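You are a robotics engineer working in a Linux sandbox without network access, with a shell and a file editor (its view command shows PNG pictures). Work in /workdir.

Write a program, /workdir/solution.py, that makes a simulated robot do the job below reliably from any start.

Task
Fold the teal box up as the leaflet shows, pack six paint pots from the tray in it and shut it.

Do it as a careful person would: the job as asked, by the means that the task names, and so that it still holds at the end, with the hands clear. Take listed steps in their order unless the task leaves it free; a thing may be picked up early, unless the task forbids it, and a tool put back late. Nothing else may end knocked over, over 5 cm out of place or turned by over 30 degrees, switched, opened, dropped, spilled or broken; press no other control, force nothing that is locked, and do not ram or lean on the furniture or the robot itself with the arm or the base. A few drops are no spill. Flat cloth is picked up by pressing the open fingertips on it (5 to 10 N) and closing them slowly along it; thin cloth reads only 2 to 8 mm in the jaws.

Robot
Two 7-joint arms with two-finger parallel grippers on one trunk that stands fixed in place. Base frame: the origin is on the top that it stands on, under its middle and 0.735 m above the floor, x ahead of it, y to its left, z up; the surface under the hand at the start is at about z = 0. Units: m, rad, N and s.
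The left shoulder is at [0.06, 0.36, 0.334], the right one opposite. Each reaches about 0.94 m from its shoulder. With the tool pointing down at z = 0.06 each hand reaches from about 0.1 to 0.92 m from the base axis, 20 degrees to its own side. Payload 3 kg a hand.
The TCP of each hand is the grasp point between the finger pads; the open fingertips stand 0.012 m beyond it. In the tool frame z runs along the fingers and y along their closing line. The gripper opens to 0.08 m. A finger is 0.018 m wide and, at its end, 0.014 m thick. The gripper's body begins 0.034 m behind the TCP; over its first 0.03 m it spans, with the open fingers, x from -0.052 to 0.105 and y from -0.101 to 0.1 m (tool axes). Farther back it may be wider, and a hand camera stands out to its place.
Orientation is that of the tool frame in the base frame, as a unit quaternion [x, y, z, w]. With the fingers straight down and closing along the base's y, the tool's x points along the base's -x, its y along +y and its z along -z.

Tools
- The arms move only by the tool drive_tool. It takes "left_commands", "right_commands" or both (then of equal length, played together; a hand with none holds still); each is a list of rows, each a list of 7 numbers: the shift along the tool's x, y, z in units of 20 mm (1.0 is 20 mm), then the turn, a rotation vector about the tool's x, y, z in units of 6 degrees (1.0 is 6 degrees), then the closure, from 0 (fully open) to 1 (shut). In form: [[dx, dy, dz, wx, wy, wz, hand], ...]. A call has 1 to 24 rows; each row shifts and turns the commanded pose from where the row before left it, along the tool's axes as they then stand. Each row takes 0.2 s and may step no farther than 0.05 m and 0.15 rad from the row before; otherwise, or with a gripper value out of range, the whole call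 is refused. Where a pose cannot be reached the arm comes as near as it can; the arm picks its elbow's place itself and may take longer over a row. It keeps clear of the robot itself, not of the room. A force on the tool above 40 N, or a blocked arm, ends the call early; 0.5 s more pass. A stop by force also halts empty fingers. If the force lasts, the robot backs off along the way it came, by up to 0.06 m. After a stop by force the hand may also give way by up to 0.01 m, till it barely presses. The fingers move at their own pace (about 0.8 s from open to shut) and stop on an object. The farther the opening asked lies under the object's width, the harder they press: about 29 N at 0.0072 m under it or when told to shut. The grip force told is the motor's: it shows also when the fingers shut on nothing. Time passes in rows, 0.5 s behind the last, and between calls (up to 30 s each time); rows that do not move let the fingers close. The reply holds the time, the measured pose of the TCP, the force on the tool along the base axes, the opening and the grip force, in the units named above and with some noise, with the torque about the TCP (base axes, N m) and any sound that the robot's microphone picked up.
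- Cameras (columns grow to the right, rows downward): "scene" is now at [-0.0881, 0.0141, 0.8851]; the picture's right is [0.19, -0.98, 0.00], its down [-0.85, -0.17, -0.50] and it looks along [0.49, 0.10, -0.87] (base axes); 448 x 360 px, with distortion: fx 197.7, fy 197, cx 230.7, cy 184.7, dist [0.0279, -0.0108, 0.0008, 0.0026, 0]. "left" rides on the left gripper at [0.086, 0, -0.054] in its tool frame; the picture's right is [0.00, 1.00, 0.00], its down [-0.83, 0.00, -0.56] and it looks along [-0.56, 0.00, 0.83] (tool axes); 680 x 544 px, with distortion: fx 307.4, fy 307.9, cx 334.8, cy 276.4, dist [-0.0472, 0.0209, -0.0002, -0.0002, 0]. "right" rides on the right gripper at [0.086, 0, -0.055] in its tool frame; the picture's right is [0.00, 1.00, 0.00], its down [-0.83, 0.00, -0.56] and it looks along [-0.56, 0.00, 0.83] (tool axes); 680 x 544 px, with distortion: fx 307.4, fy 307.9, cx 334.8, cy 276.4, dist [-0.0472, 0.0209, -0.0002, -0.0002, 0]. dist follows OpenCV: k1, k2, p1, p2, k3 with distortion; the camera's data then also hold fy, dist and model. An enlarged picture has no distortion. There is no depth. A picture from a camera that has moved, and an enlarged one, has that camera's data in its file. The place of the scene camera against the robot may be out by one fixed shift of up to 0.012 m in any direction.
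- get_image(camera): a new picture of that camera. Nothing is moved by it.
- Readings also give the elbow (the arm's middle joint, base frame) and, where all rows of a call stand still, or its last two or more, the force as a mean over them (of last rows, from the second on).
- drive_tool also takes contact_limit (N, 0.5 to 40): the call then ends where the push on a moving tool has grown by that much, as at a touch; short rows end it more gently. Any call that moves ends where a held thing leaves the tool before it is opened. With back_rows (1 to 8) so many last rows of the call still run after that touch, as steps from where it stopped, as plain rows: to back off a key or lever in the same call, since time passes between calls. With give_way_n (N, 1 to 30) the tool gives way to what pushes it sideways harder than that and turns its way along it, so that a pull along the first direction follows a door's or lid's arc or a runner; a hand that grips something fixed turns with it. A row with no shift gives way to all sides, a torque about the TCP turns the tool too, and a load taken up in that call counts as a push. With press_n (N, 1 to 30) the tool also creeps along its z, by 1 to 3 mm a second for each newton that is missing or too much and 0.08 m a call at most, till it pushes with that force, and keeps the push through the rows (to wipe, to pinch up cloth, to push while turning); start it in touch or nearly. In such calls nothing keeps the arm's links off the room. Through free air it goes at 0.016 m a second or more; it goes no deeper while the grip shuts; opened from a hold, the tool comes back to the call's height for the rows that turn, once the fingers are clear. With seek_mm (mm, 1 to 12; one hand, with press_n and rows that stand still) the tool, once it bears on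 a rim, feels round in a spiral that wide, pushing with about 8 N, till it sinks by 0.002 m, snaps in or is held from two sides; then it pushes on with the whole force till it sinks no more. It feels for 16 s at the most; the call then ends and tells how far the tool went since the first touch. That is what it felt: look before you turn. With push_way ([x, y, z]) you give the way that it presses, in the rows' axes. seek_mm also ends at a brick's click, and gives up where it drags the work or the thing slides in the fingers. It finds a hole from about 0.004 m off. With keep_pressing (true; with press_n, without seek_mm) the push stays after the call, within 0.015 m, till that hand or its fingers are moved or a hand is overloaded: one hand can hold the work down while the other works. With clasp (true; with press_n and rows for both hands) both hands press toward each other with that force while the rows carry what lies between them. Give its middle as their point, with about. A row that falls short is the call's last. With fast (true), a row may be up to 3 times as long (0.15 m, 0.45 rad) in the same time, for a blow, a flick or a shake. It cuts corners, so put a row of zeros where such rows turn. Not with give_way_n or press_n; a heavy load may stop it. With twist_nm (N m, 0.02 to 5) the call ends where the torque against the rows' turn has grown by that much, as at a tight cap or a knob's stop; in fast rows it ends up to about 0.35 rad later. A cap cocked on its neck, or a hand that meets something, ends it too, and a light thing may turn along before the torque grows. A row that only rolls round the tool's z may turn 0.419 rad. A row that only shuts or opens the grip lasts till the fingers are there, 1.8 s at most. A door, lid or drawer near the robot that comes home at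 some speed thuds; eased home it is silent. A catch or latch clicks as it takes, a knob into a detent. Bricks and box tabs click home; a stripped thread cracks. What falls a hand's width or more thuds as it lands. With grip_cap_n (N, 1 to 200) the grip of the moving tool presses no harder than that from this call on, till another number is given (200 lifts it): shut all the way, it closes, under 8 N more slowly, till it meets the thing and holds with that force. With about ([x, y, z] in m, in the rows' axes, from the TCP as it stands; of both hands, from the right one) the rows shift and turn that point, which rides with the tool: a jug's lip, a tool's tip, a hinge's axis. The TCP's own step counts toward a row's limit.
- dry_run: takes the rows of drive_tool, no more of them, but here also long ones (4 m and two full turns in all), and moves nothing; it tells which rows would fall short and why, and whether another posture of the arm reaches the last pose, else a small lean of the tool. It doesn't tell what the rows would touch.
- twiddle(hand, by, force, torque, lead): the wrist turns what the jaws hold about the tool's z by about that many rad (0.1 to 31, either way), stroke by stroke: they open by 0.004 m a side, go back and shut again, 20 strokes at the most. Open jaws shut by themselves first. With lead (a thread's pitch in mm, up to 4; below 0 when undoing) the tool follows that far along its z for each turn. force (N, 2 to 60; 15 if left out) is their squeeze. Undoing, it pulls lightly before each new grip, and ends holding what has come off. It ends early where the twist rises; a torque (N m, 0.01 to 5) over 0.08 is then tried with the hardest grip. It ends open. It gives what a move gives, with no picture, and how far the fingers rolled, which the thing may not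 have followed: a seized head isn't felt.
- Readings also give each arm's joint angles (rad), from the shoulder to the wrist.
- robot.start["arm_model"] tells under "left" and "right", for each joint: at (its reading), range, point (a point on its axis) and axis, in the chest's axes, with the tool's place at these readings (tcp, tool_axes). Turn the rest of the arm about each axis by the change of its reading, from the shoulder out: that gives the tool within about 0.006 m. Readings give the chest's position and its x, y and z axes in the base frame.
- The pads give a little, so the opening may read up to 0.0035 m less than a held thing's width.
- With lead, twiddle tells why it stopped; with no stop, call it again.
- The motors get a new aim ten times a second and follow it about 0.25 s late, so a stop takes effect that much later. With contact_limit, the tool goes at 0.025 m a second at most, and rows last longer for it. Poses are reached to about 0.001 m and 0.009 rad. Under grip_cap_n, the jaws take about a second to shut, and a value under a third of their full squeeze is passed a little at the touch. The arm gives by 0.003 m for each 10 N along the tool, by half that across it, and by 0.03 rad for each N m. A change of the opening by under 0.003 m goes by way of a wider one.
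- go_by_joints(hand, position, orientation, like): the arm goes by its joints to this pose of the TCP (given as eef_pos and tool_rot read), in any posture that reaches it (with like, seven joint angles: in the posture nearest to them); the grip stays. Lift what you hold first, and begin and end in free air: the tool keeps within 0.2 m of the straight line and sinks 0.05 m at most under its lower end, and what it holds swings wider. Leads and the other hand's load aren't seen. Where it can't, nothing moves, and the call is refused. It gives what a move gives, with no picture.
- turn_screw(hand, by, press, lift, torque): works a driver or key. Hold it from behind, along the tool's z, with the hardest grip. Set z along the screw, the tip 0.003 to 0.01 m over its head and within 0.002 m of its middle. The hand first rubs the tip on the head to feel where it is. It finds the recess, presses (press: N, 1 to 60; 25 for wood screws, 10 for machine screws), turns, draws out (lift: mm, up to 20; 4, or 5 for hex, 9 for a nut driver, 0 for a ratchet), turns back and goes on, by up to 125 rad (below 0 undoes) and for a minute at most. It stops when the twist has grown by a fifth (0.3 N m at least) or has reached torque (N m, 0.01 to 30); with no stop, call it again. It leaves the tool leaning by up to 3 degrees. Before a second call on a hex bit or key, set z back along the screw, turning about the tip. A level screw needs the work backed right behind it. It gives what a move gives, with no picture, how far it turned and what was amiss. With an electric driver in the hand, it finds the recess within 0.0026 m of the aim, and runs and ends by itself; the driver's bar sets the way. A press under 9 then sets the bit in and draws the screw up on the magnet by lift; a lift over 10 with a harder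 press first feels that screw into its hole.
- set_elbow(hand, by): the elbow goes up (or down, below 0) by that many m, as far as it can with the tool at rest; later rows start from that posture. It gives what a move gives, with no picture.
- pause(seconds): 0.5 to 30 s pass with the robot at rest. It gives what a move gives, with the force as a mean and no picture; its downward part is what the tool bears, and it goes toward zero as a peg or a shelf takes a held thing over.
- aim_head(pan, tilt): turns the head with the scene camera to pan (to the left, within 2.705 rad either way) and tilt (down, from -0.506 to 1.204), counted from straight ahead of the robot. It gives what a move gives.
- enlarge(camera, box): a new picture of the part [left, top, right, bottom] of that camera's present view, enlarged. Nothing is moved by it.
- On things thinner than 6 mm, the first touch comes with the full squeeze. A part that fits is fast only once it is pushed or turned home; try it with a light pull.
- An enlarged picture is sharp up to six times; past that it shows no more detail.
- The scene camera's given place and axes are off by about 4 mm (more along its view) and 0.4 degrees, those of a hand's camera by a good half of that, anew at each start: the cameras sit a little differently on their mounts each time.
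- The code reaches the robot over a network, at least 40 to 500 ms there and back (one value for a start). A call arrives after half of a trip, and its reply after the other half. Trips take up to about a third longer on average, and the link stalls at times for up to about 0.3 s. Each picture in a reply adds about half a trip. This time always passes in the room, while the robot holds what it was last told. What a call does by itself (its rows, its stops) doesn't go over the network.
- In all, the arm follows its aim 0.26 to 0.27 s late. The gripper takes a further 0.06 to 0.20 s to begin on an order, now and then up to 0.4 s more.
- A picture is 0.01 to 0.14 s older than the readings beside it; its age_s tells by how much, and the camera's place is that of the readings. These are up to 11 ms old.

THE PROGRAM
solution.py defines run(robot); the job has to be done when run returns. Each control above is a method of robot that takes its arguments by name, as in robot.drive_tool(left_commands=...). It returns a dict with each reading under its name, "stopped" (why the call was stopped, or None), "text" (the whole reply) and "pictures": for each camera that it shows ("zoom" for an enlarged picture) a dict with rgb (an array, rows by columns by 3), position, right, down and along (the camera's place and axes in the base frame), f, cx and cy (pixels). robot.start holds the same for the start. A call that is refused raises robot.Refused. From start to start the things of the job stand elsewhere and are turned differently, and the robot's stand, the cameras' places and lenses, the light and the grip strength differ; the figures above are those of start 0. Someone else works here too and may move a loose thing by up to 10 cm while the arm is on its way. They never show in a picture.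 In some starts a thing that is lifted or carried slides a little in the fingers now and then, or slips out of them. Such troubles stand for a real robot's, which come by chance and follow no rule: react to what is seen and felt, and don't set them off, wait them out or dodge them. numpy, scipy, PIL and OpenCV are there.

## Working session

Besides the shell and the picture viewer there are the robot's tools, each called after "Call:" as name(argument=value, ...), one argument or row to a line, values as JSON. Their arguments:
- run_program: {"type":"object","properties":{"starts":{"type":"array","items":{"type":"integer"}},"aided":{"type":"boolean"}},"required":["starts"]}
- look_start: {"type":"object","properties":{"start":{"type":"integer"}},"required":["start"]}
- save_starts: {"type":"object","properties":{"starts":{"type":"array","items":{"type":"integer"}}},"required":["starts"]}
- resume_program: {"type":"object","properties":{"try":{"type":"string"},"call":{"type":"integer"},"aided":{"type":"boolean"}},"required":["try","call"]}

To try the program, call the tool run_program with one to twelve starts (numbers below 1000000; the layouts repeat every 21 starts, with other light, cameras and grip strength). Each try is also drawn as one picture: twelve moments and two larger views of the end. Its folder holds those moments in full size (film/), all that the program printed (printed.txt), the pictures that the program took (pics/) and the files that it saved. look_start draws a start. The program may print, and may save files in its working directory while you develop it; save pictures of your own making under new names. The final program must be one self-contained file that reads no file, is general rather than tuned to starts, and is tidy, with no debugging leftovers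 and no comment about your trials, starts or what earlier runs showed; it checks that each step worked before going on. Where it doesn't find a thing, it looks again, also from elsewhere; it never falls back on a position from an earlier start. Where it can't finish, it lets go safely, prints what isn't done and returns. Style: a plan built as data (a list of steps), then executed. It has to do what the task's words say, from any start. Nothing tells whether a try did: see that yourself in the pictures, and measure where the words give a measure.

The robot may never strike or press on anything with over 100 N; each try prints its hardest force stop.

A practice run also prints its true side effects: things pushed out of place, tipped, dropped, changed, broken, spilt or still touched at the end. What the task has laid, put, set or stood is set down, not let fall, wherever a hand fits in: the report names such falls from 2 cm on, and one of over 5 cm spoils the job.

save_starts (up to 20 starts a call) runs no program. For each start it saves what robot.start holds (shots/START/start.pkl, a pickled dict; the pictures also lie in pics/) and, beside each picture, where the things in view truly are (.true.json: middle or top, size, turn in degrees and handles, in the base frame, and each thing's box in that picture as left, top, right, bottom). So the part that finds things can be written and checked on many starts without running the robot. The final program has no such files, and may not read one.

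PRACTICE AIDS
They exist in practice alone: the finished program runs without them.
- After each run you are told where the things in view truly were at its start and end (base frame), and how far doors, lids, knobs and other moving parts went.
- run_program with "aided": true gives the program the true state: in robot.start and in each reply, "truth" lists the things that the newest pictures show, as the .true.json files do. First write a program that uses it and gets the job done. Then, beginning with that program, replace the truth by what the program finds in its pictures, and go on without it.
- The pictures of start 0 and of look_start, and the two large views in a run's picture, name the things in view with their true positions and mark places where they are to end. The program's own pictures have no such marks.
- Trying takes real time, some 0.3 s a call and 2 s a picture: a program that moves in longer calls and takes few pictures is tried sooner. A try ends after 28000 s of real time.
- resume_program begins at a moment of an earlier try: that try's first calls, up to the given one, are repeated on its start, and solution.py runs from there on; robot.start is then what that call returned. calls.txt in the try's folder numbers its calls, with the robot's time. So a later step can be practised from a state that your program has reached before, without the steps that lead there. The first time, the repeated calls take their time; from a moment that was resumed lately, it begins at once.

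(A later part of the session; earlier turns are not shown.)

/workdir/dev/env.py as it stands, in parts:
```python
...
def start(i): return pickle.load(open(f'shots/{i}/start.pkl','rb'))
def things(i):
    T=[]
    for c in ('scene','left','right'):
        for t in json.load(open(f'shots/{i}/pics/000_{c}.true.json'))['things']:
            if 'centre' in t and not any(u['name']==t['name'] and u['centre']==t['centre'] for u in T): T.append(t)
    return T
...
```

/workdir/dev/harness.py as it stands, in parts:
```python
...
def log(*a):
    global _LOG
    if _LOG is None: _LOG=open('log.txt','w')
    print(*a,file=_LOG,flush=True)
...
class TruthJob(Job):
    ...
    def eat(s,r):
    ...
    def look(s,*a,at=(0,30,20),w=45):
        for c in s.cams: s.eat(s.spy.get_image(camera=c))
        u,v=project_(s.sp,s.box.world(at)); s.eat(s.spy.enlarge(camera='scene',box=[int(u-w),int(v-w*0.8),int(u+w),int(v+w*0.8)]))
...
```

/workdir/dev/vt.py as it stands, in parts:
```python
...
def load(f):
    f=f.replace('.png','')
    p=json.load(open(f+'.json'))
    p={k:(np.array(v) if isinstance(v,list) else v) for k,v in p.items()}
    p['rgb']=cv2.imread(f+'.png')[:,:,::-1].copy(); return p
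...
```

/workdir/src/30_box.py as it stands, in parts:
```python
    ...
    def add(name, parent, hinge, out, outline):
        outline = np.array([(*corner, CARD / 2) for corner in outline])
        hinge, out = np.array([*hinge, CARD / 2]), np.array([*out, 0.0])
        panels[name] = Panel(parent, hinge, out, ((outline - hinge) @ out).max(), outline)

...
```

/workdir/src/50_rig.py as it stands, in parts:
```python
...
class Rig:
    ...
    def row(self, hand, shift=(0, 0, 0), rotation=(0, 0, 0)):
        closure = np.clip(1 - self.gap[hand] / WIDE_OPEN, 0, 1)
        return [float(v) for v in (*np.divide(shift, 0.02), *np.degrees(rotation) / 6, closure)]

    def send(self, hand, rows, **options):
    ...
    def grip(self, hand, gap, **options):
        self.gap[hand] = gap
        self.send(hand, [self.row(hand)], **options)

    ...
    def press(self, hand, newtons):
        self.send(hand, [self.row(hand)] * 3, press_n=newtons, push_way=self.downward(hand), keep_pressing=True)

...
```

```bash
cd /workdir; cat dev/x.py dev/harness.py dev/mk.py dev/go.sh dev/lg.sh dev/mock.py dev/env.py dev/mont.py; tail -50 runs/054_start11/printed.txt | cut -c1-200
```

```text
def main(j):
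    j.box.folds.update({**rolled(90,90,90),'left side':90,'right side':90,'back wall':21,'lid':0}); r=j.rig
    h,(down,over,shut)=j.ready(shut_paths(21),steady_paths(j.rng),12)
    j.cams=HANDS; box=j.box
    def L():
        j.look(); assert box.gone(j.box)<0.02; j.box=box
    j.follow(h,down+over); L()
    o=OTHER[h]; j.holding=None; r.shift(o,j.box.axes@(0,-0.002,0.012)); r.shift(o,j.box.axes@(0,-0.04,0)); L(); j.mark('half')
    for w in shut: j.follow(h,[w]); L()
    r.press(h,15); L(); r.lift(h,0.02); L(); r.lift(h,0.06); L()


# ---- dev harness
import pickle,os,time,traceback
np.set_printoptions(suppress=True,precision=3,linewidth=200)
MOM=False; _LOG=None; T0=time.time()
def log(*a):
    global _LOG
    if _LOG is None: _LOG=open('log.txt','w')
    print(*a,file=_LOG,flush=True)
SHORT={n:''.join(w[0] for w in n.split()).upper() for n in PANELS}; SHORT.update({'lid':'LID','lid flap':'FLAP'})
class Spy:
    def __init__(s,robot,start): s.r=robot; s.start=start; s.Refused=robot.Refused; s.n=N0; s.job=None
    def __getattr__(s,name):
        def call(**kw):
            s.n+=1; j=s.job
            try: r=getattr(s.r,name)(**kw)
            except s.Refused as e:
                pickle.dump((s.n,name,kw,str(e)),open('rec.pkl','ab')); log(s.n,'REFUSED',name,e); raise
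            pickle.dump((s.n,name,kw,{k:v for k,v in r.items() if k!='pictures'}),open('rec.pkl','ab'))
            if name in('drive_tool','go_by_joints') and j and j.box:
                h=kw.get('hand') or ('left' if 'left_commands' in kw else 'right'); B=j.box.axes
                f=lambda h:np.round(np.array(r.get(h+'_mean force',r[h+'_force']))@B,1)
                ex=[l for l in r['text'].split('\n') if not l.startswith(('time','left_','right_','chest','head','left joints','right joints','stops so'))]
                if name=='go_by_joints': log('%d t%.0f %s swing dq=%.2f'%(s.n,r['time'],h[0],abs(np.array(r[h+'_joint angles'])-kw['like']).max()),*ex)
                else: log('%d t%.0f %s'%(s.n,r['time'],h[0]),np.round(j.box.local(np.array(r[h+'_eef_pos'])),1),'F',f(h),'M',np.round(np.array(r.get(h+'_mean moment',r[h+'_moment']))@B,2) if MOM else '','o%.1f'%(r[h+'_opening']*1000),'h%.0f'%f(OTHER[h])[2],*ex)
            return r
        return call
def project_(p,P):
    d=np.asarray(P,float)-p['position']; z=d@p['along']
    return np.array([p['cx']+p['f']*(d@p['right'])/z,p['cy']+p['f']*(d@p['down'])/z])
class TruthJob(Job):
    def __init__(s,robot):
        st=dict(robot.start)
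        if 'arm_model' not in st: st['arm_model']=MODEL
        if 'left_eef_pos' not in st: st.update(robot.pause(seconds=0.5))
        s.spy=Spy(robot,st); super().__init__(s.spy); s.spy.job=s
        s.box=None
        if STATE: s.box=Box(*STATE['place'],STATE['folds']); s.room.leaflet=np.array(STATE['leaflet']); s.room.tray=np.array(STATE['tray']); s.room.pots=[np.array(p) for p in STATE['pots']]; s.sp=s.spy.get_image(camera='scene')['pictures']['scene']
        else: fill_room(s.room,st['truth']); s.eat(st); s.sp=st['pictures']['scene']
    def eat(s,r):
        out=[]
        for t in r.get('truth') or []:
            if t['name']=='teal box': s.box=Box(*t['centre'][:2],t['yaw'],s.box.folds if s.box else {}); out.append('@%s%s'%(s.box.place,' tilt%d'%t['tilt'] if t['tilt'] else ''))
        for t in r.get('truth') or []:
            if t['name'][9:] in PANELS and 'now' in t:
                n=t['name'][9:]; a=t['now'] if abs(t['now'])>1.5 else 0
                if abs(a-s.shown.get(n,0))>1.2: out.append('%s=%.0f'%(SHORT[n],a)); s.shown[n]=a
                s.box.folds[n]=a
        log('    T',*out)
    shown={}; cams=()
    def look(s,*a,at=(0,30,20),w=45):
        for c in s.cams: s.eat(s.spy.get_image(camera=c))
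        u,v=project_(s.sp,s.box.world(at)); s.eat(s.spy.enlarge(camera='scene',box=[int(u-w),int(v-w*0.8),int(u+w),int(v+w*0.8)]))
    def begin(s,*options):
        for o in options:
            w=o.path.legs[1][0]; R=w.R
            log('  opt %s c%.2f p%s cam%.0f lean%s gap%d'%(o.hand[0],o.cost,np.round(w.p[:2]),bearing(R[:,0]),np.round(np.degrees(-R[:2,2])),w.gap))
        return super().begin(*options)
    def mark(s,tag):
        log('==',tag,'call',s.spy.n,'real %.0f cpu %.0f'%(time.time()-T0,time.process_time()))
        with open('states.txt','a') as f: print(repr((s.spy.n,dict(place=s.box.place.tolist(),folds={k:float(v) for k,v in s.box.folds.items()},leaflet=s.room.leaflet.tolist(),tray=s.room.tray.tolist(),pots=[p.tolist() for p in s.room.pots]))),file=f)
    def rise(s):
        for h in HANDS:
            p,R=s.rig.aim[h]
            if p[2]<0.31: s.rig.shift(h,(0.31-p[2])*UP)
        s.park()
    def park(s): s.let_go(); assert s.travel([(h,s.parked(h),0) for h in HANDS])
def run(robot):
    try: main(TruthJob(robot))
    except Exception: log(traceback.format_exc()[-500:])
# usage: mk.py exp.py [runprefix call]
import sys,glob,pickle,os
os.chdir('/workdir')
s=''.join(open(f).read() for f in sorted(glob.glob('src/*.py')))
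state=None; n0=0
if len(sys.argv)>2:
    n0=int(sys.argv[3]); S=dict(eval(l) for l in open(glob.glob('runs/'+sys.argv[2]+'*')[0]+'/states.txt')); state=S[min(S,key=lambda k:abs(k-n0))]
s+='\nMODEL=%r\nSTATE=%r\nN0=%d\n'%(pickle.load(open('shots/0/start.pkl','rb'))['arm_model'],state,n0)
s+=open('dev/truthroom.py').read()+open('dev/harness.py').read()+open(sys.argv[1]).read()
open('solution.py','w').write(s)
#!/bin/bash
# go.sh START [run call]: mock, then build; a failed mock leaves a program that does nothing
cd /workdir; set -o pipefail
if python3 dev/mock.py dev/x.py "$@" 2>&1 | tail -${T:-8}; then python3 dev/mk.py dev/x.py $2 $3; else echo 'def run(robot): pass' > solution.py; fi; date +%T
#!/bin/bash
cd /workdir; d=$(ls -d runs/${1}* | tail -1); echo $d $(date +%T); cat $d/log.txt | grep -v 'swing dq=0.0[0-9]$' | grep -v '^ *[~^]*$' | grep -v '^ *T$' | sed "s/  */ /g; s/\[ /[/g; s/ \]/]/g; s/'//g; s/\. / /g; s/\.\]/]/g" | cut -c1-260
exec(open('/workdir/dev/env.py').read())
class Fake:
    class Refused(Exception): pass
    def __init__(s,i):
        s.start=start(i); s.arms={h:Arm(s.start['arm_model'][h],np.array([0,0,0.334])) for h in HANDS}
        s.q={h:np.array(s.start[h+'_joint angles']) for h in HANDS}; s.o={h:0.08 for h in HANDS}; s.t=0; s.n=0
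        s.aim={h:[a[0] for a in s.arms[h].tool_pose(s.q[h][None])] for h in HANDS}
    def reply(s):
        r=dict(stopped=None,text='',time=s.t); s.n+=1
        for h in HANDS:
            p,R=s.aim[h]; r.update({h+'_eef_pos':p,h+'_tool_rot':Rotation.from_matrix(R).as_quat(),h+'_joint angles':s.q[h],h+'_opening':s.o[h],h+'_force':[0,0,0]})
        return r
    def drive_tool(s,**kw):
        for h in HANDS:
            rows=kw.get(h+'_commands',[]); assert len(rows)<=24
            for i,r in enumerate(rows):
                p,R=s.aim[h]; assert length(np.array(r[:3]))<=2.5 and length(np.array(r[3:6]))<1.43
                s.aim[h]=p,R=p+R@r[:3]*0.02,R@Rotation.from_rotvec(np.array(r[3:6])*6,degrees=True).as_matrix(); s.o[h]=0.08*(1-r[6]); s.t+=0.2
                if i%3==2 or i==len(rows)-1:
                    s.q[h]=s.arms[h].follow(s.q[h][None],p[None],R[None])[0]; assert s.arms[h].slack(s.q[h])>-0.02,(h,s.q[h])
        s.t+=0.8; return s.reply()
    def go_by_joints(s,hand,position,orientation,like):
        s.t+=1.3+abs(s.q[hand]-like).max(); s.q[hand]=np.array(like); s.aim[hand]=np.array(position),Rotation.from_quat(orientation).as_matrix(); return s.reply()
class MockJob(Job):
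    quiet=False
    def __init__(s,i):
        s.fake=Fake(i); super().__init__(s.fake); T=things(i); fill_room(s.room,T); t=[t for t in T if t['name']=='teal box'][0]; s.box=Box(*t['centre'][:2],t['yaw']); s.t0=time.time()
    def look(s,*a,**k): pass
    def mark(s,tag): print('==',tag,'t=%.0f calls %d cpu %.0f'%(s.fake.t,s.fake.n,time.time()-s.t0),s.box.place,flush=True)
    def begin(s,*options):
        out=[]
        for o in options:
            w=o.path.legs[1][0]; R=w.R
            out.append(' %s c%.2f p%s cam%.0f lean%s gap%d'%(o.hand[0],o.cost,np.round(w.p[:2]),bearing(R[:,0]),np.round(np.degrees(-R[:2,2])),w.gap))
        ok=super().begin(*options)
        if not s.quiet: print(*out,'' if ok else 'NO ROUTE')
        return ok
    def rise(s):
        for h in HANDS:
            p,R=s.rig.aim[h]
            if p[2]<0.31: s.rig.shift(h,(0.31-p[2])*UP)
        s.park()
    def park(s): s.let_go(); assert s.travel([(h,s.parked(h),0) for h in HANDS])
log=print
if __name__=='__main__' and len(sys.argv)>2:
    exec(open(sys.argv[1]).read()); j=MockJob(int(sys.argv[2]))
    if len(sys.argv)>3:
        S=dict(eval(l) for l in open(glob.glob('runs/'+sys.argv[3]+'*')[0]+'/states.txt')); st=S[min(S,key=lambda k:abs(k-int(sys.argv[4])))]
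        j.rise(); j.box=Box(*st['place'],st['folds']); j.room.pots=[np.array(p) for p in st['pots']]
    main(j)
import sys,glob,pickle,time,json,os
os.chdir('/workdir')
for f in sorted(glob.glob('/workdir/src/*.py')): exec(compile(open(f).read(),f,'exec'))
np.set_printoptions(suppress=True,precision=3,linewidth=200)
def start(i): return pickle.load(open(f'shots/{i}/start.pkl','rb'))
def things(i):
    T=[]
    for c in ('scene','left','right'):
        for t in json.load(open(f'shots/{i}/pics/000_{c}.true.json'))['things']:
            if 'centre' in t and not any(u['name']==t['name'] and u['centre']==t['centre'] for u in T): T.append(t)
    return T
exec(open('dev/truthroom.py').read())
def world(i):
    s=start(i); arms={h:Arm(s['arm_model'][h],np.array([0,0,0.334])) for h in HANDS}
    room=Room([a.points[0] for a in arms.values()]); T=things(i); fill_room(room,T)
    t=[t for t in T if t['name']=='teal box'][0]
    return Planner(arms,room),Box(*t['centre'][:2],t['yaw'])
import sys,glob,cv2,numpy as np,os
# usage: mont.py run cols scale pattern...
run=sorted(glob.glob('/workdir/runs/'+sys.argv[1]+'*'))[-1]; cols=int(sys.argv[2]); w=int(sys.argv[3])
fs=[f for p in sys.argv[4:] for f in sorted(glob.glob(run+'/'+p))]
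ims=[]
for f in fs:
    im=cv2.imread(f); im=cv2.resize(im,(w,int(w*0.8)),interpolation=cv2.INTER_AREA if im.shape[1]>w else cv2.INTER_CUBIC)
    im=(255*(im/255.)**0.7).astype(np.uint8)
    cv2.putText(im,os.path.basename(f)[:-4],(3,14),0,0.45,(0,255,255),1); ims.append(im)
while len(ims)%cols: ims.append(ims[0]*0)
cv2.imwrite('/workdir/my/m.jpg',np.vstack([np.hstack(ims[i:i+cols]) for i in range(0,len(ims),cols)]),[1,88]); print(len(fs))
```

```bash
cd /workdir; dev/lg.sh 054 | tail -50; python3 - <<'E'
import json
d=json.load(open('shots/11/pics/000_scene.true.json'))
print([k for k in d])
for t in d['things']:
    if 'teal' in t['name'] and ('lid' in t['name'] or t['name']=='teal box' or 'back wall' in t['name'] or 'inner' in t['name']): print(t)
for k in d:
    if k!='things': print(k,d[k])
E
ls my | head -80
```

```text
409 t795 r [-45.9 -85.1 76.3] F [0.2 1.1 -1.3] M o0.0 h2
410 t796 r [-45.6 -123.9 76.8] F [0.4 -0.4 0.6] M o0.0 h0
 T @[0.371 0.119 -3] RS=89
 T @[0.371 0.119 -3]
 T @[0.371 0.119 -3]
== half call 413 real 33 cpu 2
414 t798 l [31.1 -39.8 108.4] F [0 -0.5 0.9] M o30.2 h-0
 T @[0.371 0.124 -3] FLAP=117 LID=66
 T @[0.371 0.124 -3]
 T @[0.371 0.124 -3]
418 t800 l [31.6 -44.4 97.9] F [-0.4 -0 0.9] M o30.1 h-1
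 T @[0.371 0.124 -3] FLAP=114 LID=72
 T @[0.371 0.124 -3]
 T @[0.371 0.124 -3]
422 t802 l [30.8 -46.9 89.3] F [-0.6 -1.3 1.4] M o30.0 h1
 T @[0.371 0.125 -3] FLAP=110 LID=77
 T @[0.371 0.125 -3]
 T @[0.371 0.125 -3]
426 t804 l [30.9 -52.7 83] F [0.1 0.3 1.5] M o40.1 h0
 T @[0.371 0.122 -4] FLAP=97 LID=81
 T @[0.371 0.122 -4]
 T @[0.371 0.122 -4]
430 t806 l [32 -60.4 77.5] F [-0.5 -0.2 -0.1] M o56.2 h-0
 T @[0.372 0.118 -5] FLAP=94 LID=85
 T @[0.372 0.118 -5]
 T @[0.372 0.118 -5]
434 t808 l [31.6 -61 69.1] F [-1 -0.4 2.3] M o56.2 h-0
 T @[0.372 0.118 -5] FLAP=90 LID=90
 T @[0.372 0.118 -5]
 T @[0.372 0.118 -5]
438 t810 l [31.5 -61 64.2] F [-1.5 0.4 7.5] M o56.2 h0
 T @[0.372 0.118 -5] LID=92
 T @[0.372 0.118 -5]
 T @[0.372 0.118 -5]
442 t812 l [31.7 -61.2 78.8] F [0.6 0.5 1.1] M o56.2 h0
 T @[0.372 0.117 -5] LID=88
 T @[0.372 0.117 -5]
 T @[0.372 0.117 -5]
446 t814 l [32.1 -60.4 140.1] F [0.2 -0.4 1] M o56.2 h0
 T @[0.372 0.114 -6] LID=64
 T @[0.372 0.114 -6]
 T @[0.372 0.114 -6]
Traceback (most recent call last):
 File "solution.py", line 1203, in run
 try: main(TruthJob(robot))
 File "solution.py", line 1214, in main
 r.press(h,15); L(); r.lift(h,0.02); L(); r.lift(h,0.06); L()
 File "solution.py", line 1210, in L
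 j.look(); assert box.gone(j.box)<0.02; j.box=box
AssertionError
['time_s', 'things']
{'name': 'teal box', 'centre': [0.196, 0.149, 0.002], 'size': [0.168, 0.153, 0.003], 'yaw': -61.0, 'tilt': 0, 'foot_top_z': [0.0, 0.003], 'box': [200, 166, 240, 201]}
{'name': 'teal box right lid wing', 'centre': [0.421, 0.161, 0.002], 'handles': [[0.439, 0.153, 0.002]], 'moves': 'turns', 'axis': [-0.87, -0.49, 0.0], 'pivot': [0.409, 0.177, 0.002], 'now': 0.0, 'shut_open': [90.0, 0.0], 'box': [221, 138, 232, 157]}
time_s 0.0
a.jpg
a.png
b.png
m.jpg
sceneA.png
sceneB.png
```

```bash
cd /workdir; ls runs | head -8; ls runs/001*/pics runs/002*/pics | head -60; python3 - <<'E'
import pickle,glob
seen={}
for f in sorted(glob.glob('runs/05*/rec.pkl'))+sorted(glob.glob('runs/04*/rec.pkl')):
    fh=open(f,'rb')
    while True:
        try: n,name,kw,r=pickle.load(fh)
        except EOFError: break
        if isinstance(r,dict):
            for t in r.get('truth') or []:
                if 'teal' in t['name']: seen.setdefault(t['name'],t)
for k,t in seen.items(): print({a:b for a,b in t.items() if a in('name','shut_open','now','size','note')}, [a for a in t if a not in ('name','shut_open','now','size','centre','handles','moves','axis','pivot','box')])
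E
```

```text
002_start1
003_start0
004_start2
005_start2
006_start2
007_start2
008_start2
009_start14
runs/002_start1/pics:
000_left.json
000_left.png
000_right.json
000_right.png
000_scene.json
000_scene.png
{'name': 'teal box', 'size': [0.168, 0.153, 0.003]} ['yaw', 'tilt', 'foot_top_z']
{'name': 'teal box inside', 'size': [0.141, 0.116]} ['top', 'yaw']
{'name': 'teal box lid flap', 'now': 89.9, 'shut_open': [90.0, 0.0]} []
{'name': 'teal box left lid wing', 'now': 86.4, 'shut_open': [90.0, 0.0]} []
{'name': 'teal box lid', 'now': 0.0, 'shut_open': [90.0, 0.0]} []
{'name': 'teal box right lid wing', 'now': 90.4, 'shut_open': [90.0, 0.0]} []
{'name': 'teal box left back ear', 'now': 74.7, 'shut_open': [90.0, 0.0]} []
{'name': 'teal box back wall', 'now': -0.1, 'shut_open': [90.0, 0.0]} []
{'name': 'teal box left side', 'now': 89.5, 'shut_open': [90.0, 0.0]} []
{'name': 'teal box left front ear', 'now': 89.6, 'shut_open': [90.0, 0.0]} []
{'name': 'teal box wall top', 'now': 86.9, 'shut_open': [90.0, 0.0]} []
{'name': 'teal box inner wall', 'now': 92.3, 'shut_open': [90.0, 0.0]} []
{'name': 'teal box front wall', 'now': 89.4, 'shut_open': [90.0, 0.0]} []
{'name': 'teal box right back ear', 'now': 74.8, 'shut_open': [90.0, 0.0]} []
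{'name': 'teal box right front ear', 'now': 89.6, 'shut_open': [90.0, 0.0]} []
{'name': 'teal box right side', 'now': 89.8, 'shut_open': [90.0, 0.0]} []ls: cannot access 'runs/001*/pics': No such file or directory
```

```bash
cd /workdir; ls runs/003*/pics runs/004*/pics pics | head -70; cat dev/vt.py dev/base.py dev/truthroom.py
```

```text
pics:

runs/003_start0/pics:
000_left.json
000_left.png
000_right.json
000_right.png
000_scene.json
000_scene.png
003_scene.json
003_scene.png
004_zoom.json
004_zoom.png
005_zoom.json
005_zoom.png
006_zoom.json
006_zoom.png
007_zoom.json
007_zoom.png
008_zoom.json
008_zoom.png
010_scene.json
010_scene.png
011_zoom.json
011_zoom.png
013_left.json
013_left.png

runs/004_start2/pics:
000_left.json
000_left.png
000_right.json
000_right.png
000_scene.json
000_scene.png
003_left.json
003_left.png
006_left.json
006_left.png
008_left.json
008_left.png
014_left.json
014_left.png
import sys; sys.path.insert(0,'/workdir/dev')
from base import *
def load(f):
    f=f.replace('.png','')
    p=json.load(open(f+'.json'))
    p={k:(np.array(v) if isinstance(v,list) else v) for k,v in p.items()}
    p['rgb']=cv2.imread(f+'.png')[:,:,::-1].copy(); return p
def rectify(p,c,B,xr,yr,res,z=0.003):
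    xs=np.arange(xr[0],xr[1],res); ys=np.arange(yr[1],yr[0],-res)
    X,Y=np.meshgrid(xs,ys); P=np.stack([X,Y,np.full_like(X,z)],-1)@B.T+c
    uv=project(p,P).astype(np.float32)
    return cv2.remap(p['rgb'],uv[...,0],uv[...,1],cv2.INTER_CUBIC)
def save(f,rgb,g=1): cv2.imwrite('/workdir/my/'+f,np.clip(rgb[:,:,::-1].astype(float)*g,0,255).astype(np.uint8))
import numpy as np, cv2, pickle, os, json, time
from scipy.spatial.transform import Rotation as Rot
np.set_printoptions(suppress=True,precision=4,linewidth=200)
def unit(v):
    v=np.asarray(v,float); return v/np.linalg.norm(v)
def frame(z,x):
    z=unit(z); x=np.asarray(x,float); x=unit(x-z*(x@z)); return np.column_stack([x,np.cross(z,x),z])
def Rz(a): return Rot.from_euler('z',a).as_matrix()
def project(p,P):
    d=np.asarray(P,float)-p['position']; z=d@p['along']
    x=(d@p['right'])/z; y=(d@p['down'])/z
    if p.get('dist') is not None:
        k1,k2,p1,p2,k3=p['dist']; r2=x*x+y*y; g=1+k1*r2+k2*r2*r2+k3*r2**3
        x,y=x*g+2*p1*x*y+p2*(r2+2*x*x), y*g+p1*(r2+2*y*y)+2*p2*x*y
    return np.stack([p['cx']+p['f']*x,p['cy']+p.get('fy',p['f'])*y],-1)
_LOG=None
def log(*a):
    global _LOG
    if _LOG is None: _LOG=open('log.txt','w')
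    print(*a,file=_LOG,flush=True)
def fill_room(room,T):
    for t in T:
        if t['name']=='box leaflet':
            room.leaflet=np.r_[(t['centre']-heading(t['yaw']+90)*0.0965)[:2],t['yaw']]
    room.pots=[np.r_[t['centre'][:2],0.031] for t in T if t['name']=='paint pot']
    P=np.array(room.pots)[:,:2]; m=P.mean(0); room.tray=np.r_[m,bearing(np.linalg.svd(P-m)[2][0])]
```

View /workdir/start0/pics/000_scene.png

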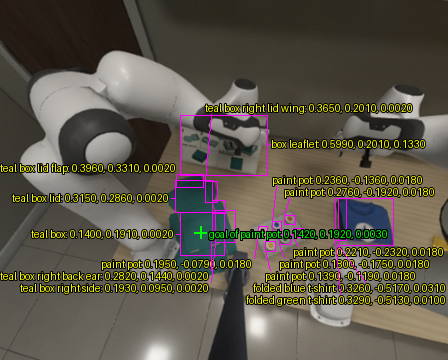

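```bash
cd /workdir; python3 dev/mont.py 003 3 520 'pics/*zoom.png' 'pics/013_left.png'
```

```text
7
```

View /workdir/my/m.jpg

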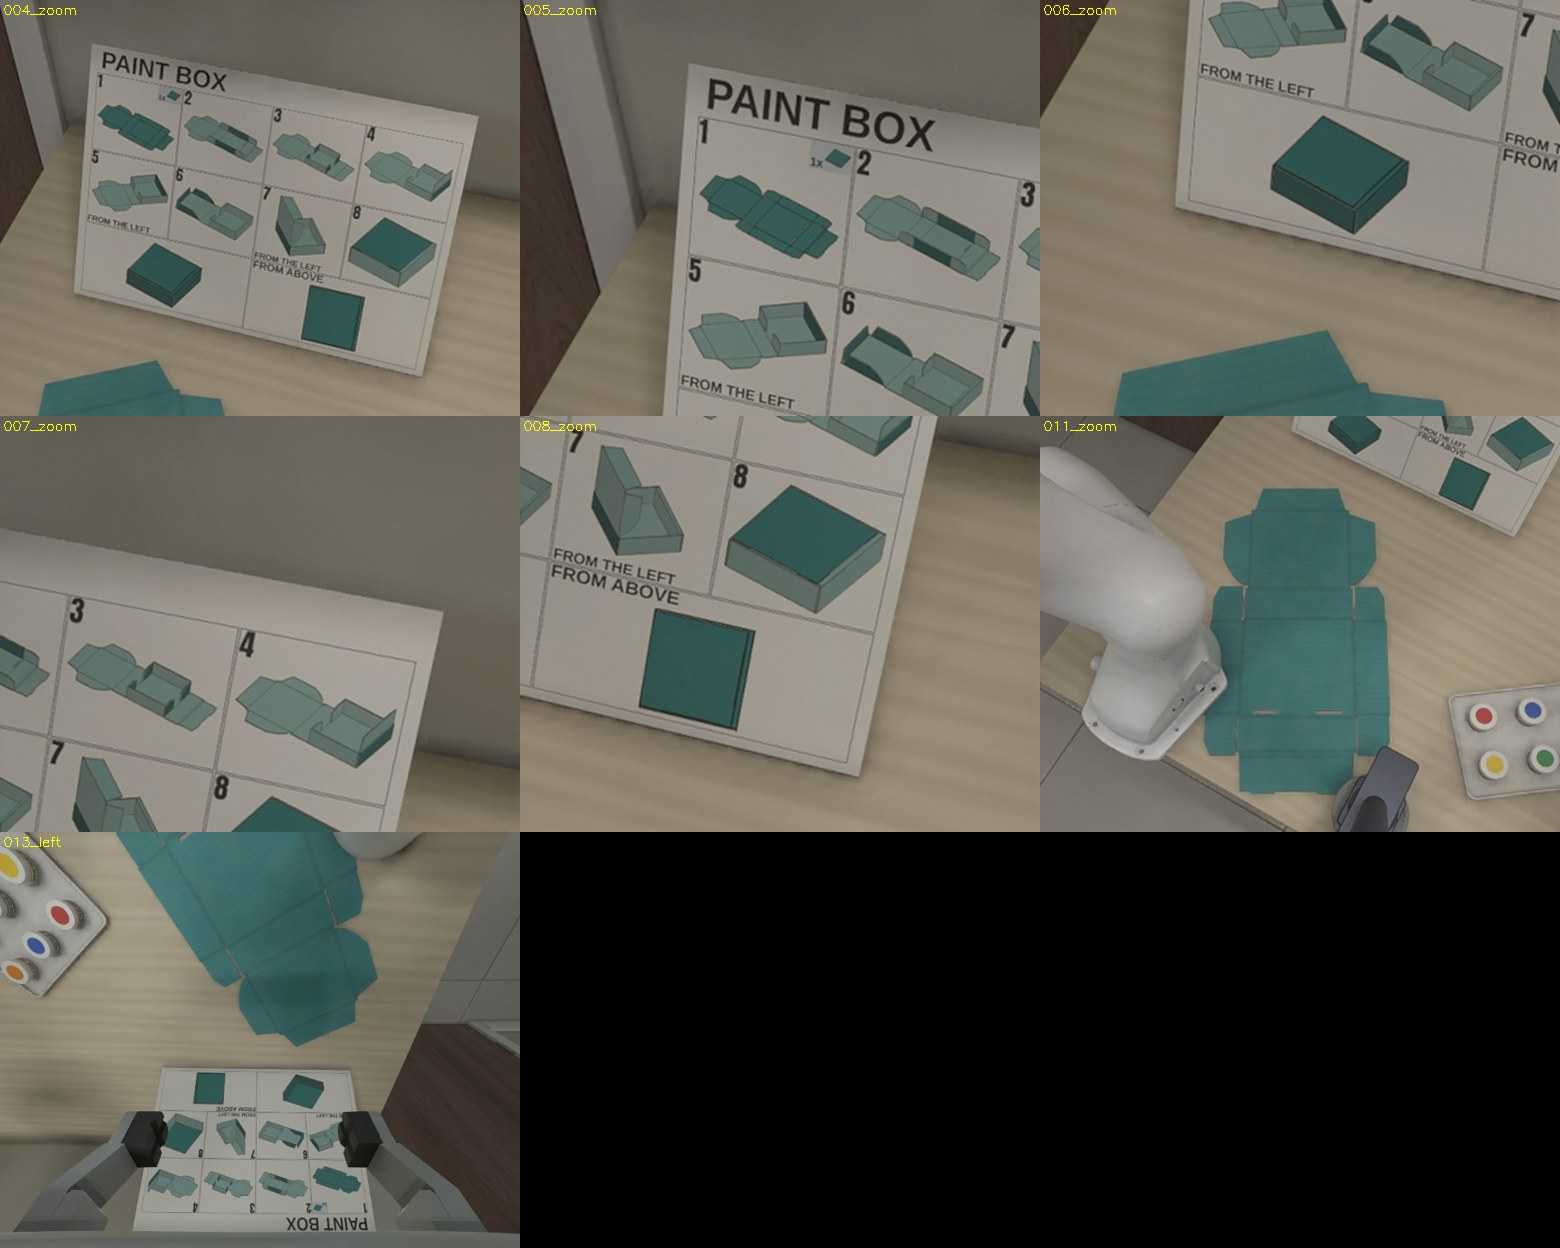

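```bash
cd /workdir; cut -c1-330 runs/049*/states.txt; dev/lg.sh 049 | tail -42; dev/lg.sh 048 | tail -40
```

```text
(257, {'place': [0.226, 0.095, -42.0], 'folds': {'right lid wing': 0.0, 'right back ear': 74.9, 'right side': 89.9, 'right front ear': 89.6, 'front wall': 89.4, 'back wall': 0.0, 'wall top': 87.1, 'inner wall': 92.1, 'lid flap': 0.0, 'lid': 0.0, 'left lid wing': 0.0, 'left side': 90.0, 'left front ear': 89.6, 'left back ear': 74
(287, {'place': [0.224, 0.096, -43.0], 'folds': {'right lid wing': 90.7, 'right back ear': 74.9, 'right side': 89.8, 'right front ear': 89.6, 'front wall': 89.4, 'back wall': 0.0, 'wall top': 87.1, 'inner wall': 92.1, 'lid flap': 0.0, 'lid': 0.0, 'left lid wing': 0.0, 'left side': 90.0, 'left front ear': 89.6, 'left back ear': 7
(314, {'place': [0.224, 0.098, -43.0], 'folds': {'right lid wing': 90.7, 'right back ear': 74.8, 'right side': 89.8, 'right front ear': 89.6, 'front wall': 89.4, 'back wall': 0.0, 'wall top': 87.1, 'inner wall': 92.1, 'lid flap': 0.0, 'lid': 0.0, 'left lid wing': 86.5, 'left side': 90.0, 'left front ear': 89.6, 'left back ear': 
(342, {'place': [0.226, 0.099, -42.0], 'folds': {'right lid wing': 90.7, 'right back ear': 74.8, 'right side': 89.7, 'right front ear': 89.6, 'front wall': 89.4, 'back wall': 0.0, 'wall top': 87.1, 'inner wall': 92.1, 'lid flap': 90.0, 'lid': 0.0, 'left lid wing': 86.5, 'left side': 90.0, 'left front ear': 89.6, 'left back ear':
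(345, {'place': [0.226, 0.099, -42.0], 'folds': {'right lid wing': 90.7, 'right back ear': 74.8, 'right side': 89.7, 'right front ear': 89.6, 'front wall': 89.4, 'back wall': 0.0, 'wall top': 87.1, 'inner wall': 92.1, 'lid flap': 90.0, 'lid': 0.0, 'left lid wing': 86.5, 'left side': 90.0, 'left front ear': 89.6, 'left back ear':
 opt l c1.30 p[-136 212] cam87 lean[-14 21] gap0
304 t592 r [90.1 164.3 26.1] F [-0.2 0.1 0.6] M o80.1 h-1
305 t593 r [89.9 165.5 19.9] F [2.1 -3.8 12.4] M o79.5 h-0
306 t598 l [-67.7 212.4 24.8] F [-2.9 0 1.6] M o0.1 h24
307 t599 l [-67.7 212.4 24.9] F [-2 -0.9 2.2] M o0.1 h24
 T @[0.225 0.099 -43] LLW=160
309 t602 l [-118.2 212.5 96.8] F [0.3 -0.4 -0.1] M o0.1 h24
 T @[0.225 0.099 -43] LLW=86
311 t604 r [90.9 163.4 106.4] F [0.7 -1 0.9] M o79.9 h-0
 T @[0.224 0.098 -43]
 T @[0.224 0.098 -43]
 T @[0.224 0.098 -43]
== left lid wing call 314 real 249 cpu 17
 opt r c0.01 p[31 130] cam-100 lean[1 2] gap0
 opt l c0.14 p[-15 334] cam-0 lean[-0 -0] gap0
316 t612 l swing dq=0.13
318 t617 r [31.1 129.9 100.3] F [-0.2 0.1 -0] M o0.1 h0
319 t619 r [31 130.2 18.8] F [-0 -0.4 0.5] M o0.1 h1
320 t620 r [30.8 131.2 15.2] F [1.4 -5.9 16.5] M o0.1 h0
321 t623 l [-14.7 334 15.6] F [0.8 -0.5 0.5] M o0.1 h25
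322 t624 l [-14.9 334.1 13.1] F [0.1 -0.1 1.1] M o0.1 h25
323 t627 l [-17.6 326.1 13.7] F [-3.7 18.6 -0] M o0.1 h25
324 t630 l [-15.8 320.4 98.7] F [0.1 -0.4 0.1] M o0.1 h25
 T @[0.225 0.098 -42] FLAP=24
326 t632 r [32.1 129.5 104.4] F [-0.2 0.2 0.9] M o0.1 h-0
 opt r c0.08 p[74 103] cam44 lean[-7 6] gap80
 opt l c0.48 p[5 327] cam136 lean[-0 15] gap0
331 t647 r [74.4 103.2 109] F [0.2 0.1 -0.1] M o80.1 h0
332 t649 r [75.5 102.3 26.6] F [-0.3 -0.7 0.4] M o80.1 h1
333 t651 r [75 104.7 20.1] F [1.7 -4.6 12.6] M o78.8 h0
334 t656 l [5.2 256.3 19.9] F [-1.8 2.9 5] M o0.1 h24
335 t657 l [5.2 256.3 19.9] F [-2 2.1 4.3] M o0.1 h24
 T @[0.227 0.099 -42] FLAP=166
337 t659 l [4 305.5 97.3] F [-0.2 -1 -0.7] M o0.1 h24
 T @[0.227 0.099 -42] FLAP=90
339 t661 r [70.1 102 109] F [-0.1 0.2 0] M o80.1 h0
 T @[0.226 0.099 -42]
 T @[0.226 0.099 -42]
 T @[0.226 0.099 -42]
== lid flap call 342 real 335 cpu 25
 T @[0.226 0.099 -42]
== creased call 345 real 344 cpu 25
runs/048_start11 21:01:05
222 t440 r [1.3 -71 22] F [-2.1 -7.4 22.5] M o17.2 h12
 T @[0.355 0.201 -2] FW=90 IW=105 WT=66 RFE=90 LFE=90 LBE=75 RBE=76
 0.0 [90.4, 66.2, 104.7, 73.9, 79.5]
224 t442 l [0.7 92.2 54.3] F [-1.5 5.9 13.1] M o44.9 h26
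 T @[0.355 0.202 -2] IW=99 WT=72 LBE=74 RBE=74
226 t444 r [1 -73.6 21.8] F [-1.8 -8 27] M o9.3 h13 stopped in row 5 (right hand): the force on the tool passed its limit at 40 N (the readings are from after the stop); the commanded pose is now the measured one
 T @[0.355 0.202 -2] IW=109
 12.9 [90.1, 70.7, 109.4, 73.9, 79.5]
228 t446 r [1.3 -72.5 21.8] F [-6.2 -10.2 25.5] M o11.3 h6
 T @[0.355 0.202 -2] WT=69
 3.8 [90.5, 69.0, 109.3, 73.9, 79.5]
230 t448 r [1.6 -72 21.8] F [-5.7 -11.7 29.1] M o14.2 h5
 T @[0.355 0.202 -2]
 0.1 [90.6, 69.0, 109.2, 73.9, 79.5]
232 t452 r [2.1 -72.4 21.4] F [-4.2 -8.6 26] M o9.1 h6
 T @[0.355 0.203 -2] IW=106 WT=74 LBE=76 RBE=76
 26.9 [90.3, 73.9, 106.3, 73.9, 79.5]
234 t454 r [2.2 -73 20.1] F [-3.8 -8 27.6] M o10.0 h5 heard: click, click
 T @[0.356 0.203 -2] IW=95 WT=86
 6.5 [90.2, 85.6, 94.9, 73.9, 79.5]
236 t456 r [1.4 -72 19.5] F [-3.7 -6.9 28.5] M o14.1 h5
 T @[0.356 0.203 -2] IW=92 WT=88
 0.0 [90.6, 88.0, 92.0, 73.9, 79.5]
238 t458 r [1.4 -72 19.5] F [-3.6 -7.6 28.3] M o36.0 h5
 T @[0.356 0.203 -2]
 0.0 [90.6, 88.0, 92.0, 73.9, 79.5]
240 t459 r [-0.2 -72.9 91.2] F [-0.4 -0.5 0] M o36.0 h5
 T @[0.356 0.203 -2]
 0.3 [89.4, 87.1, 92.1, 73.9, 79.5]
242 t461 l [-0.7 89.5 139.5] F [-0 1.1 0.2] M o46.7 h-0
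 T @[0.356 0.202 -2] RBE=75 RS=89
 T @[0.356 0.202 -2]
 T @[0.356 0.202 -2]
== latched call 245 real 71 cpu 1
```

```bash
cd /workdir; ls runs/038*; sed -n '212,224p' runs/038*/calls.txt | cut -c1-200; dev/lg.sh 038 | tail -32 | head -20; python3 - <<'E'
exec(open('dev/env.py').read())
import collections
S=collections.defaultdict(set)
for i in range(20):
    for t in things(i):
        if 'size' in t: S[t['name']].add(tuple(t['size']))
    print(start(i)['head pan, tilt'],end=' ')
for k,v in S.items(): print(k,list(v)[:4])
print(json.load(open('runs/003_start0/pics/011_zoom.json')), cv2.imread('runs/003_start0/pics/011_zoom.png').shape)
print(json.load(open('runs/003_start0/pics/010_scene.json')))
print({k:(v if k!='rgb' else v.shape) for k,v in start(0)['pictures']['left'].items()})
E
```

```text
calls.txt
film
film.png
log.txt
pics
printed.txt
rec.pkl
solution.py
states.txt
212 412.7 s go_by_joints
213 415.7 s go_by_joints
214 418.7 s go_by_joints
215 420.0 s drive_tool
216 423.9 s drive_tool
217 425.1 s drive_tool
218 425.3 s enlarge
219 430.9 s drive_tool
220 436.2 s drive_tool
221 437.9 s drive_tool
222 438.0 s enlarge
223 440.4 s drive_tool
224 440.5 s enlarge
227 t445 r [1.6 -73.4 22.4] F [-4 -13.8 29] M o9.2 h12
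 T @[0.355 0.202 -2]
229 t447 r [1.7 -73.4 22.4] F [-4.4 -13.8 29.6] M o8.6 h12
 T @[0.355 0.202 -2] WT=61
231 t448 r [1.7 -72 22.2] F [-2 -11.3 26.1] M o60.2 h12
232 t450 r [-3.4 -74.3 85.9] F [0.8 -0.9 0.8] M o60.2 h12
 T @[0.352 0.196 -4] tilt5 IW=73 WT=35 BW=5 FW=51 RBE=74 RFE=88 LFE=88
234 t452 l [0.3 95.2 133.6] F [-0.2 -0.2 -0.6] M o41.5 h1
== rolled call 234 real 239 cpu 2
 opt r c1.12 p[-56 176] cam-109 lean[15 -16] gap80
 opt l c1.06 p[142 230] cam-90 lean[-0 27] gap0
238 t463 r [-56.4 175.9 118.5] F [-0.1 -0.1 -0] M o79.9 h-0
239 t464 l [142.7 229.6 97.1] F [0 -0.2 0.1] M o0.0 h-0
240 t466 r [-56.6 174.9 37.1] F [0.2 0.1 -0.2] M o79.9 h-0
241 t468 r [-56 176.1 29.8] F [-2 -2.7 10.4] M o78.9 h-0
242 t470 l [142.8 230.4 17.4] F [0.4 0.5 -0.5] M o0.0 h26
243 t471 l [141.7 229.9 15.2] F [-0.4 0.1 2.3] M o0.0 h25
244 t472 l [141.7 229.9 15.2] F [-0.2 -1.1 2.3] M o0.0 h25
245 t474 l [141.7 229.9 15.2] F [0.6 -0.9 3] M o0.0 h25
246 t475 l [142.8 230.3 15.2] F [-1.1 0.8 3.4] M o0.0 h25
[0.194, 1.047] [0.358, 1.206] [0.182, 1.148] [0.044, 1.075] [0.269, 1.138] [-0.077, 1.134] [-0.024, 1.056] [0.229, 1.061] [0.072, 1.234] [0.176, 1.25] [0.211, 1.166] [0.229, 1.227] [-0.079, 1.23] [0.316, 1.07] [0.047, 1.244] [0.143, 1.175] [0.061, 1.148] [-0.134, 1.079] [0.194, 1.244] [-0.089, 1.042] teal box [(0.168, 0.153, 0.003)]
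paint pot [(0.038, 0.038, 0.027)]
box leaflet [(0.42, 0.193, 0.265)]
folded blue t-shirt [(0.215, 0.244, 0.021)]
folded green t-shirt [(0.215, 0.244, 0.021)]
tray [(0.15, 0.22, 0.01)]
{'position': [-0.1067, 0.0291, 0.8749], 'right': [0.4794, -0.8776, 0.0], 'down': [-0.8178, -0.4467, -0.3629], 'along': [0.3184, 0.174, -0.9318], 'f': 536.5, 'cx': 237.1, 'cy': 192.0, 'age_s': 0.042} (358, 448, 3)
{'position': [-0.1067, 0.0291, 0.8749], 'right': [0.4794, -0.8776, 0.0], 'down': [-0.8178, -0.4467, -0.3629], 'along': [0.3184, 0.174, -0.9318], 'f': 197.7, 'cx': 230.7, 'cy': 184.7, 'fy': 197.0, 'dist': [0.0279, -0.0108, 0.0008, 0.0026, 0], 'model': 'radial', 'age_s': 0.015}
{'position': array([0.394, 0.076, 0.294]), 'right': array([-0.001,  1.   , -0.001]), 'down': array([0.827, 0.001, 0.562]), 'along': array([ 0.562,  0.   , -0.827]), 'f': 307.4, 'cx': 334.8, 'cy': 276.4, 'fy': 307.9, 'dist': array([-0.047,  0.021, -0.   , -0.   ,  0.   ]), 'model': 'radial', 'age_s': 0.032, 'rgb': (544, 680, 3)}
```

```bash
cd /workdir; sed -n '/^def main/,$p' runs/048*/solution.py; sed -n '/^def main/,$p' runs/049*/solution.py;  sed -n '/^def main/,$p' runs/051*/solution.py; for r in 024 028 031 038; do sed -n '/^def main/,$p' runs/$r*/solution.py; done; dev/lg.sh 038 | sed -n '16,36p'
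```

```text
def main(j):
    r=j.rig; h='right'
    def L(): j.eat(j.spy.get_image(camera='right')); log('   ',r.now[h+'_grip_force'],[j.box.folds[k] for k in('front wall','wall top','inner wall','left side','right side')])
    r.check_aim=lambda h:None
    t=r.take; r.take=lambda reply,may_stop=False:t(reply,True)
    def P(gs,n=26,**o):
        rows=[]
        for g in gs: r.gap[h]=g; rows.append(r.row(h))
        r.send(h,rows,press_n=n,keep_pressing=True,**o)
    P([10]*7+[17]*6); L()
    r.gap['left']=47; r.press('left',12); j.look()
    for g in (4,2):
        P([11]*3+[7.5]*3+[4]*3,26); L(); P([9.5]*7,29); L(); P([14]*7,29); L()
        if 'click' in r.heard: break
    r.grip(h,36); L()
    if 'click' not in r.heard: return
    r.aim[h]=r.pose(h); r.shift(h,0.085*UP); L()
    j.holding='left'; j.let_go(); j.cams=('left','right'); j.look(); j.mark('latched')
def main(j):
    j.box.folds.update({**rolled(90,90,90),'left side':90,'right side':90})
    j.carry(np.array((0.225,0.095,-42))); j.mark('carried')
    for n,area,to in (('right lid wing',((-60,150),(20,250)),170),('left lid wing',((-20,150),(60,250)),160),('lid flap',((-45,135),(45,225)),168)):
        j.pry(n,(-15,0,15),area); j.sweep(n,(-15,0,15),area,to); j.let_go(); j.cams=HANDS; j.look(); j.cams=(); j.mark(n)
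    j.park(); j.look(); j.mark('creased')
def main(j):
    j.box.folds.update({**rolled(90,90,90),'left side':90,'right side':90}); r=j.rig
    j.carry(np.array((0.37,0.12,-2))); j.mark('carried')
    for n in ('left back ear','right back ear'):
        h,(down,fold,leave)=j.ready(clamp_paths(n),hold_paths(BASE_AREA,AS_IT_IS,j.rng),15)
        j.follow(h,down+fold,rest=3); j.look(); j.follow(h,leave); j.box.folds[n]=92; j.look()
    j.let_go(); j.mark('clamped')
    A=((-65,-73.3),(65,-73.3))
    h,(down,up,back,leave)=j.ready(raise_paths(),hold_paths(A,AS_IT_IS,j.rng,height=54.5),15)
    j.follow(h,down); r.grip(h,0)
    for i in range(0,18,9): j.follow(h,up[i:i+9]); j.look()
    j.follow(h,back); r.grip(h,30); j.follow(h,leave); j.box.folds['back wall']=30; j.let_go(); j.cams=HANDS; j.look(); j.cams=(); j.mark('raised')
    h,(down,over,tuck,shut)=j.ready(shut_paths(j.box.folds['back wall']+j.box.folds.get('lid',0),130),hold_paths(A,AS_IT_IS,j.rng,height=54.5),15)
    j.follow(h,down+over[:5]); j.look(); j.follow(h,over[5:9]); j.look(); j.follow(h,over[9:]); j.look()
    o=OTHER[h]; j.holding=None; r.lift(o,0.03); r.shift(o,j.box.axes@(0,-0.1,0.05)); j.mark('half')
    j.cams=(h,)
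    for w in tuck+shut: j.follow(h,[w]); j.look()
    r.press(h,15); j.look(); r.lift(h,0.08); j.look()
def main(j):
    j.rise(); j.drag((0.30,0.19,-15)); j.park(); j.look(); j.mark('dragged')
    j.pry('left side',(-55,-25,0,25,55),BASE_AREA,side_leans=(0,)); j.let_go(); j.mark('pried')
    j.pry('right side',(-55,-25,0,25,55),BASE_AREA,side_leans=(0,),gap=80,out_leans=(3.5,)); j.let_go(); j.mark('pried')
def main(j):
    j.sweep('left side',(-55,-25,0,25,55),((-20,-62),(65,62)),142,3); j.let_go(); j.mark('swept')
    j.sweep('right side',(-55,-25,0,25,55),((-60,-62),(20,62)),142,3); j.let_go(); j.mark('swept')
    j.ear('left front ear'); j.let_go(); j.mark('ear')
    j.ear('right front ear'); j.let_go(); j.mark('ear')
def main(j):
    j.carry((0.355,0.2,-2)); j.mark('moved')
    j.ear('left back ear'); j.let_go(); j.mark('ear')
    j.ear('right back ear'); j.let_go(); j.mark('ear')
    globals()['MOM']=False
    j.pry('inner wall',(-18,0,18),((-40,-40),(40,120))); j.let_go(); j.mark('pried')
    j.front(); j.let_go(); j.mark('front')
    j.roll(); j.let_go(); j.mark('rolled')
def main(j):
    j.front(); j.let_go(); j.mark('front')
    j.roll(); j.let_go(); j.mark('rolled')
    j.pry('right lid wing',(-15,0,15),((-60,150),(20,250))); j.let_go(); j.mark('pried')
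    j.sweep('right lid wing',(-15,0,15),((-65,142),(0,255)),165); j.let_go(); j.mark('swept')
215 t420 r [-0.2 -202.9 122.2] F [-0.1 -0.1 0] M o36.5 h0
216 t424 l [0.4 89.9 55.1] F [0.8 1 7.7] M o41.1 h0
217 t425 l [0.4 90.3 53.8] F [-0.6 1.3 9.2] M o40.4 h-0
 T @[0.355 0.202 -2] tilt1 LBE=76 RBE=77 LS=92 RS=90
219 t431 r [0 -81.6 87.1] F [-0.7 -3.1 0.7] M o35.6 h11
220 t436 r [0.5 -71.1 33.6] F [-1.5 -0.7 11.4] M o14.4 h12
221 t438 r [0.3 -73.1 31.4] F [-1.2 -4.1 10.1] M o10.2 h12
 T @[0.355 0.201 -2] IW=125 FW=91 WT=51 RFE=90 LFE=90
223 t440 r [0.6 -72.6 30.8] F [-3.3 -7.6 14.5] M o9.3 h12
 T @[0.355 0.201 -2] IW=121 WT=58
225 t443 r [1.4 -72.6 22.7] F [-2.2 -9.6 17.6] M o9.2 h12
 T @[0.355 0.202 -2] IW=120 WT=60
227 t445 r [1.6 -73.4 22.4] F [-4 -13.8 29] M o9.2 h12
 T @[0.355 0.202 -2]
229 t447 r [1.7 -73.4 22.4] F [-4.4 -13.8 29.6] M o8.6 h12
 T @[0.355 0.202 -2] WT=61
231 t448 r [1.7 -72 22.2] F [-2 -11.3 26.1] M o60.2 h12
232 t450 r [-3.4 -74.3 85.9] F [0.8 -0.9 0.8] M o60.2 h12
 T @[0.352 0.196 -4] tilt5 IW=73 WT=35 BW=5 FW=51 RBE=74 RFE=88 LFE=88
234 t452 l [0.3 95.2 133.6] F [-0.2 -0.2 -0.6] M o41.5 h1
== rolled call 234 real 239 cpu 2
```

```bash
cd /workdir; cp dev/x.py dev/x_shut.py; cat > dev/x.py <<'E'
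def main(j):
    r=j.rig; h='right'
    def L(): j.eat(j.spy.get_image(camera='right')); log('   ',r.now[h+'_grip_force'],[j.box.folds[k] for k in('front wall','wall top','inner wall')])
    r.check_aim=lambda h:None
    t=r.take; r.take=lambda reply,may_stop=False:t(reply,True)
    def P(gs,n=26,**o):
        rows=[]
        for g in gs: r.gap[h]=g; rows.append(r.row(h))
        r.send(h,rows,press_n=n,keep_pressing=True,**o)
    P([8]*6,12); L()
    r.gap['left']=47; r.press('left',12); j.look()
    for g in (4,2):
        P([8]*9,26); L()
        if 'click' in r.heard: break
        P([12]*6,29); L()
        if 'click' in r.heard: break
        P([12]*4+[g]*6,12); L()
    P([14]*5,29); L()
    r.grip(h,36); L()
E
python3 dev/mk.py dev/x.py 038 220
```

```text
(no output)
```

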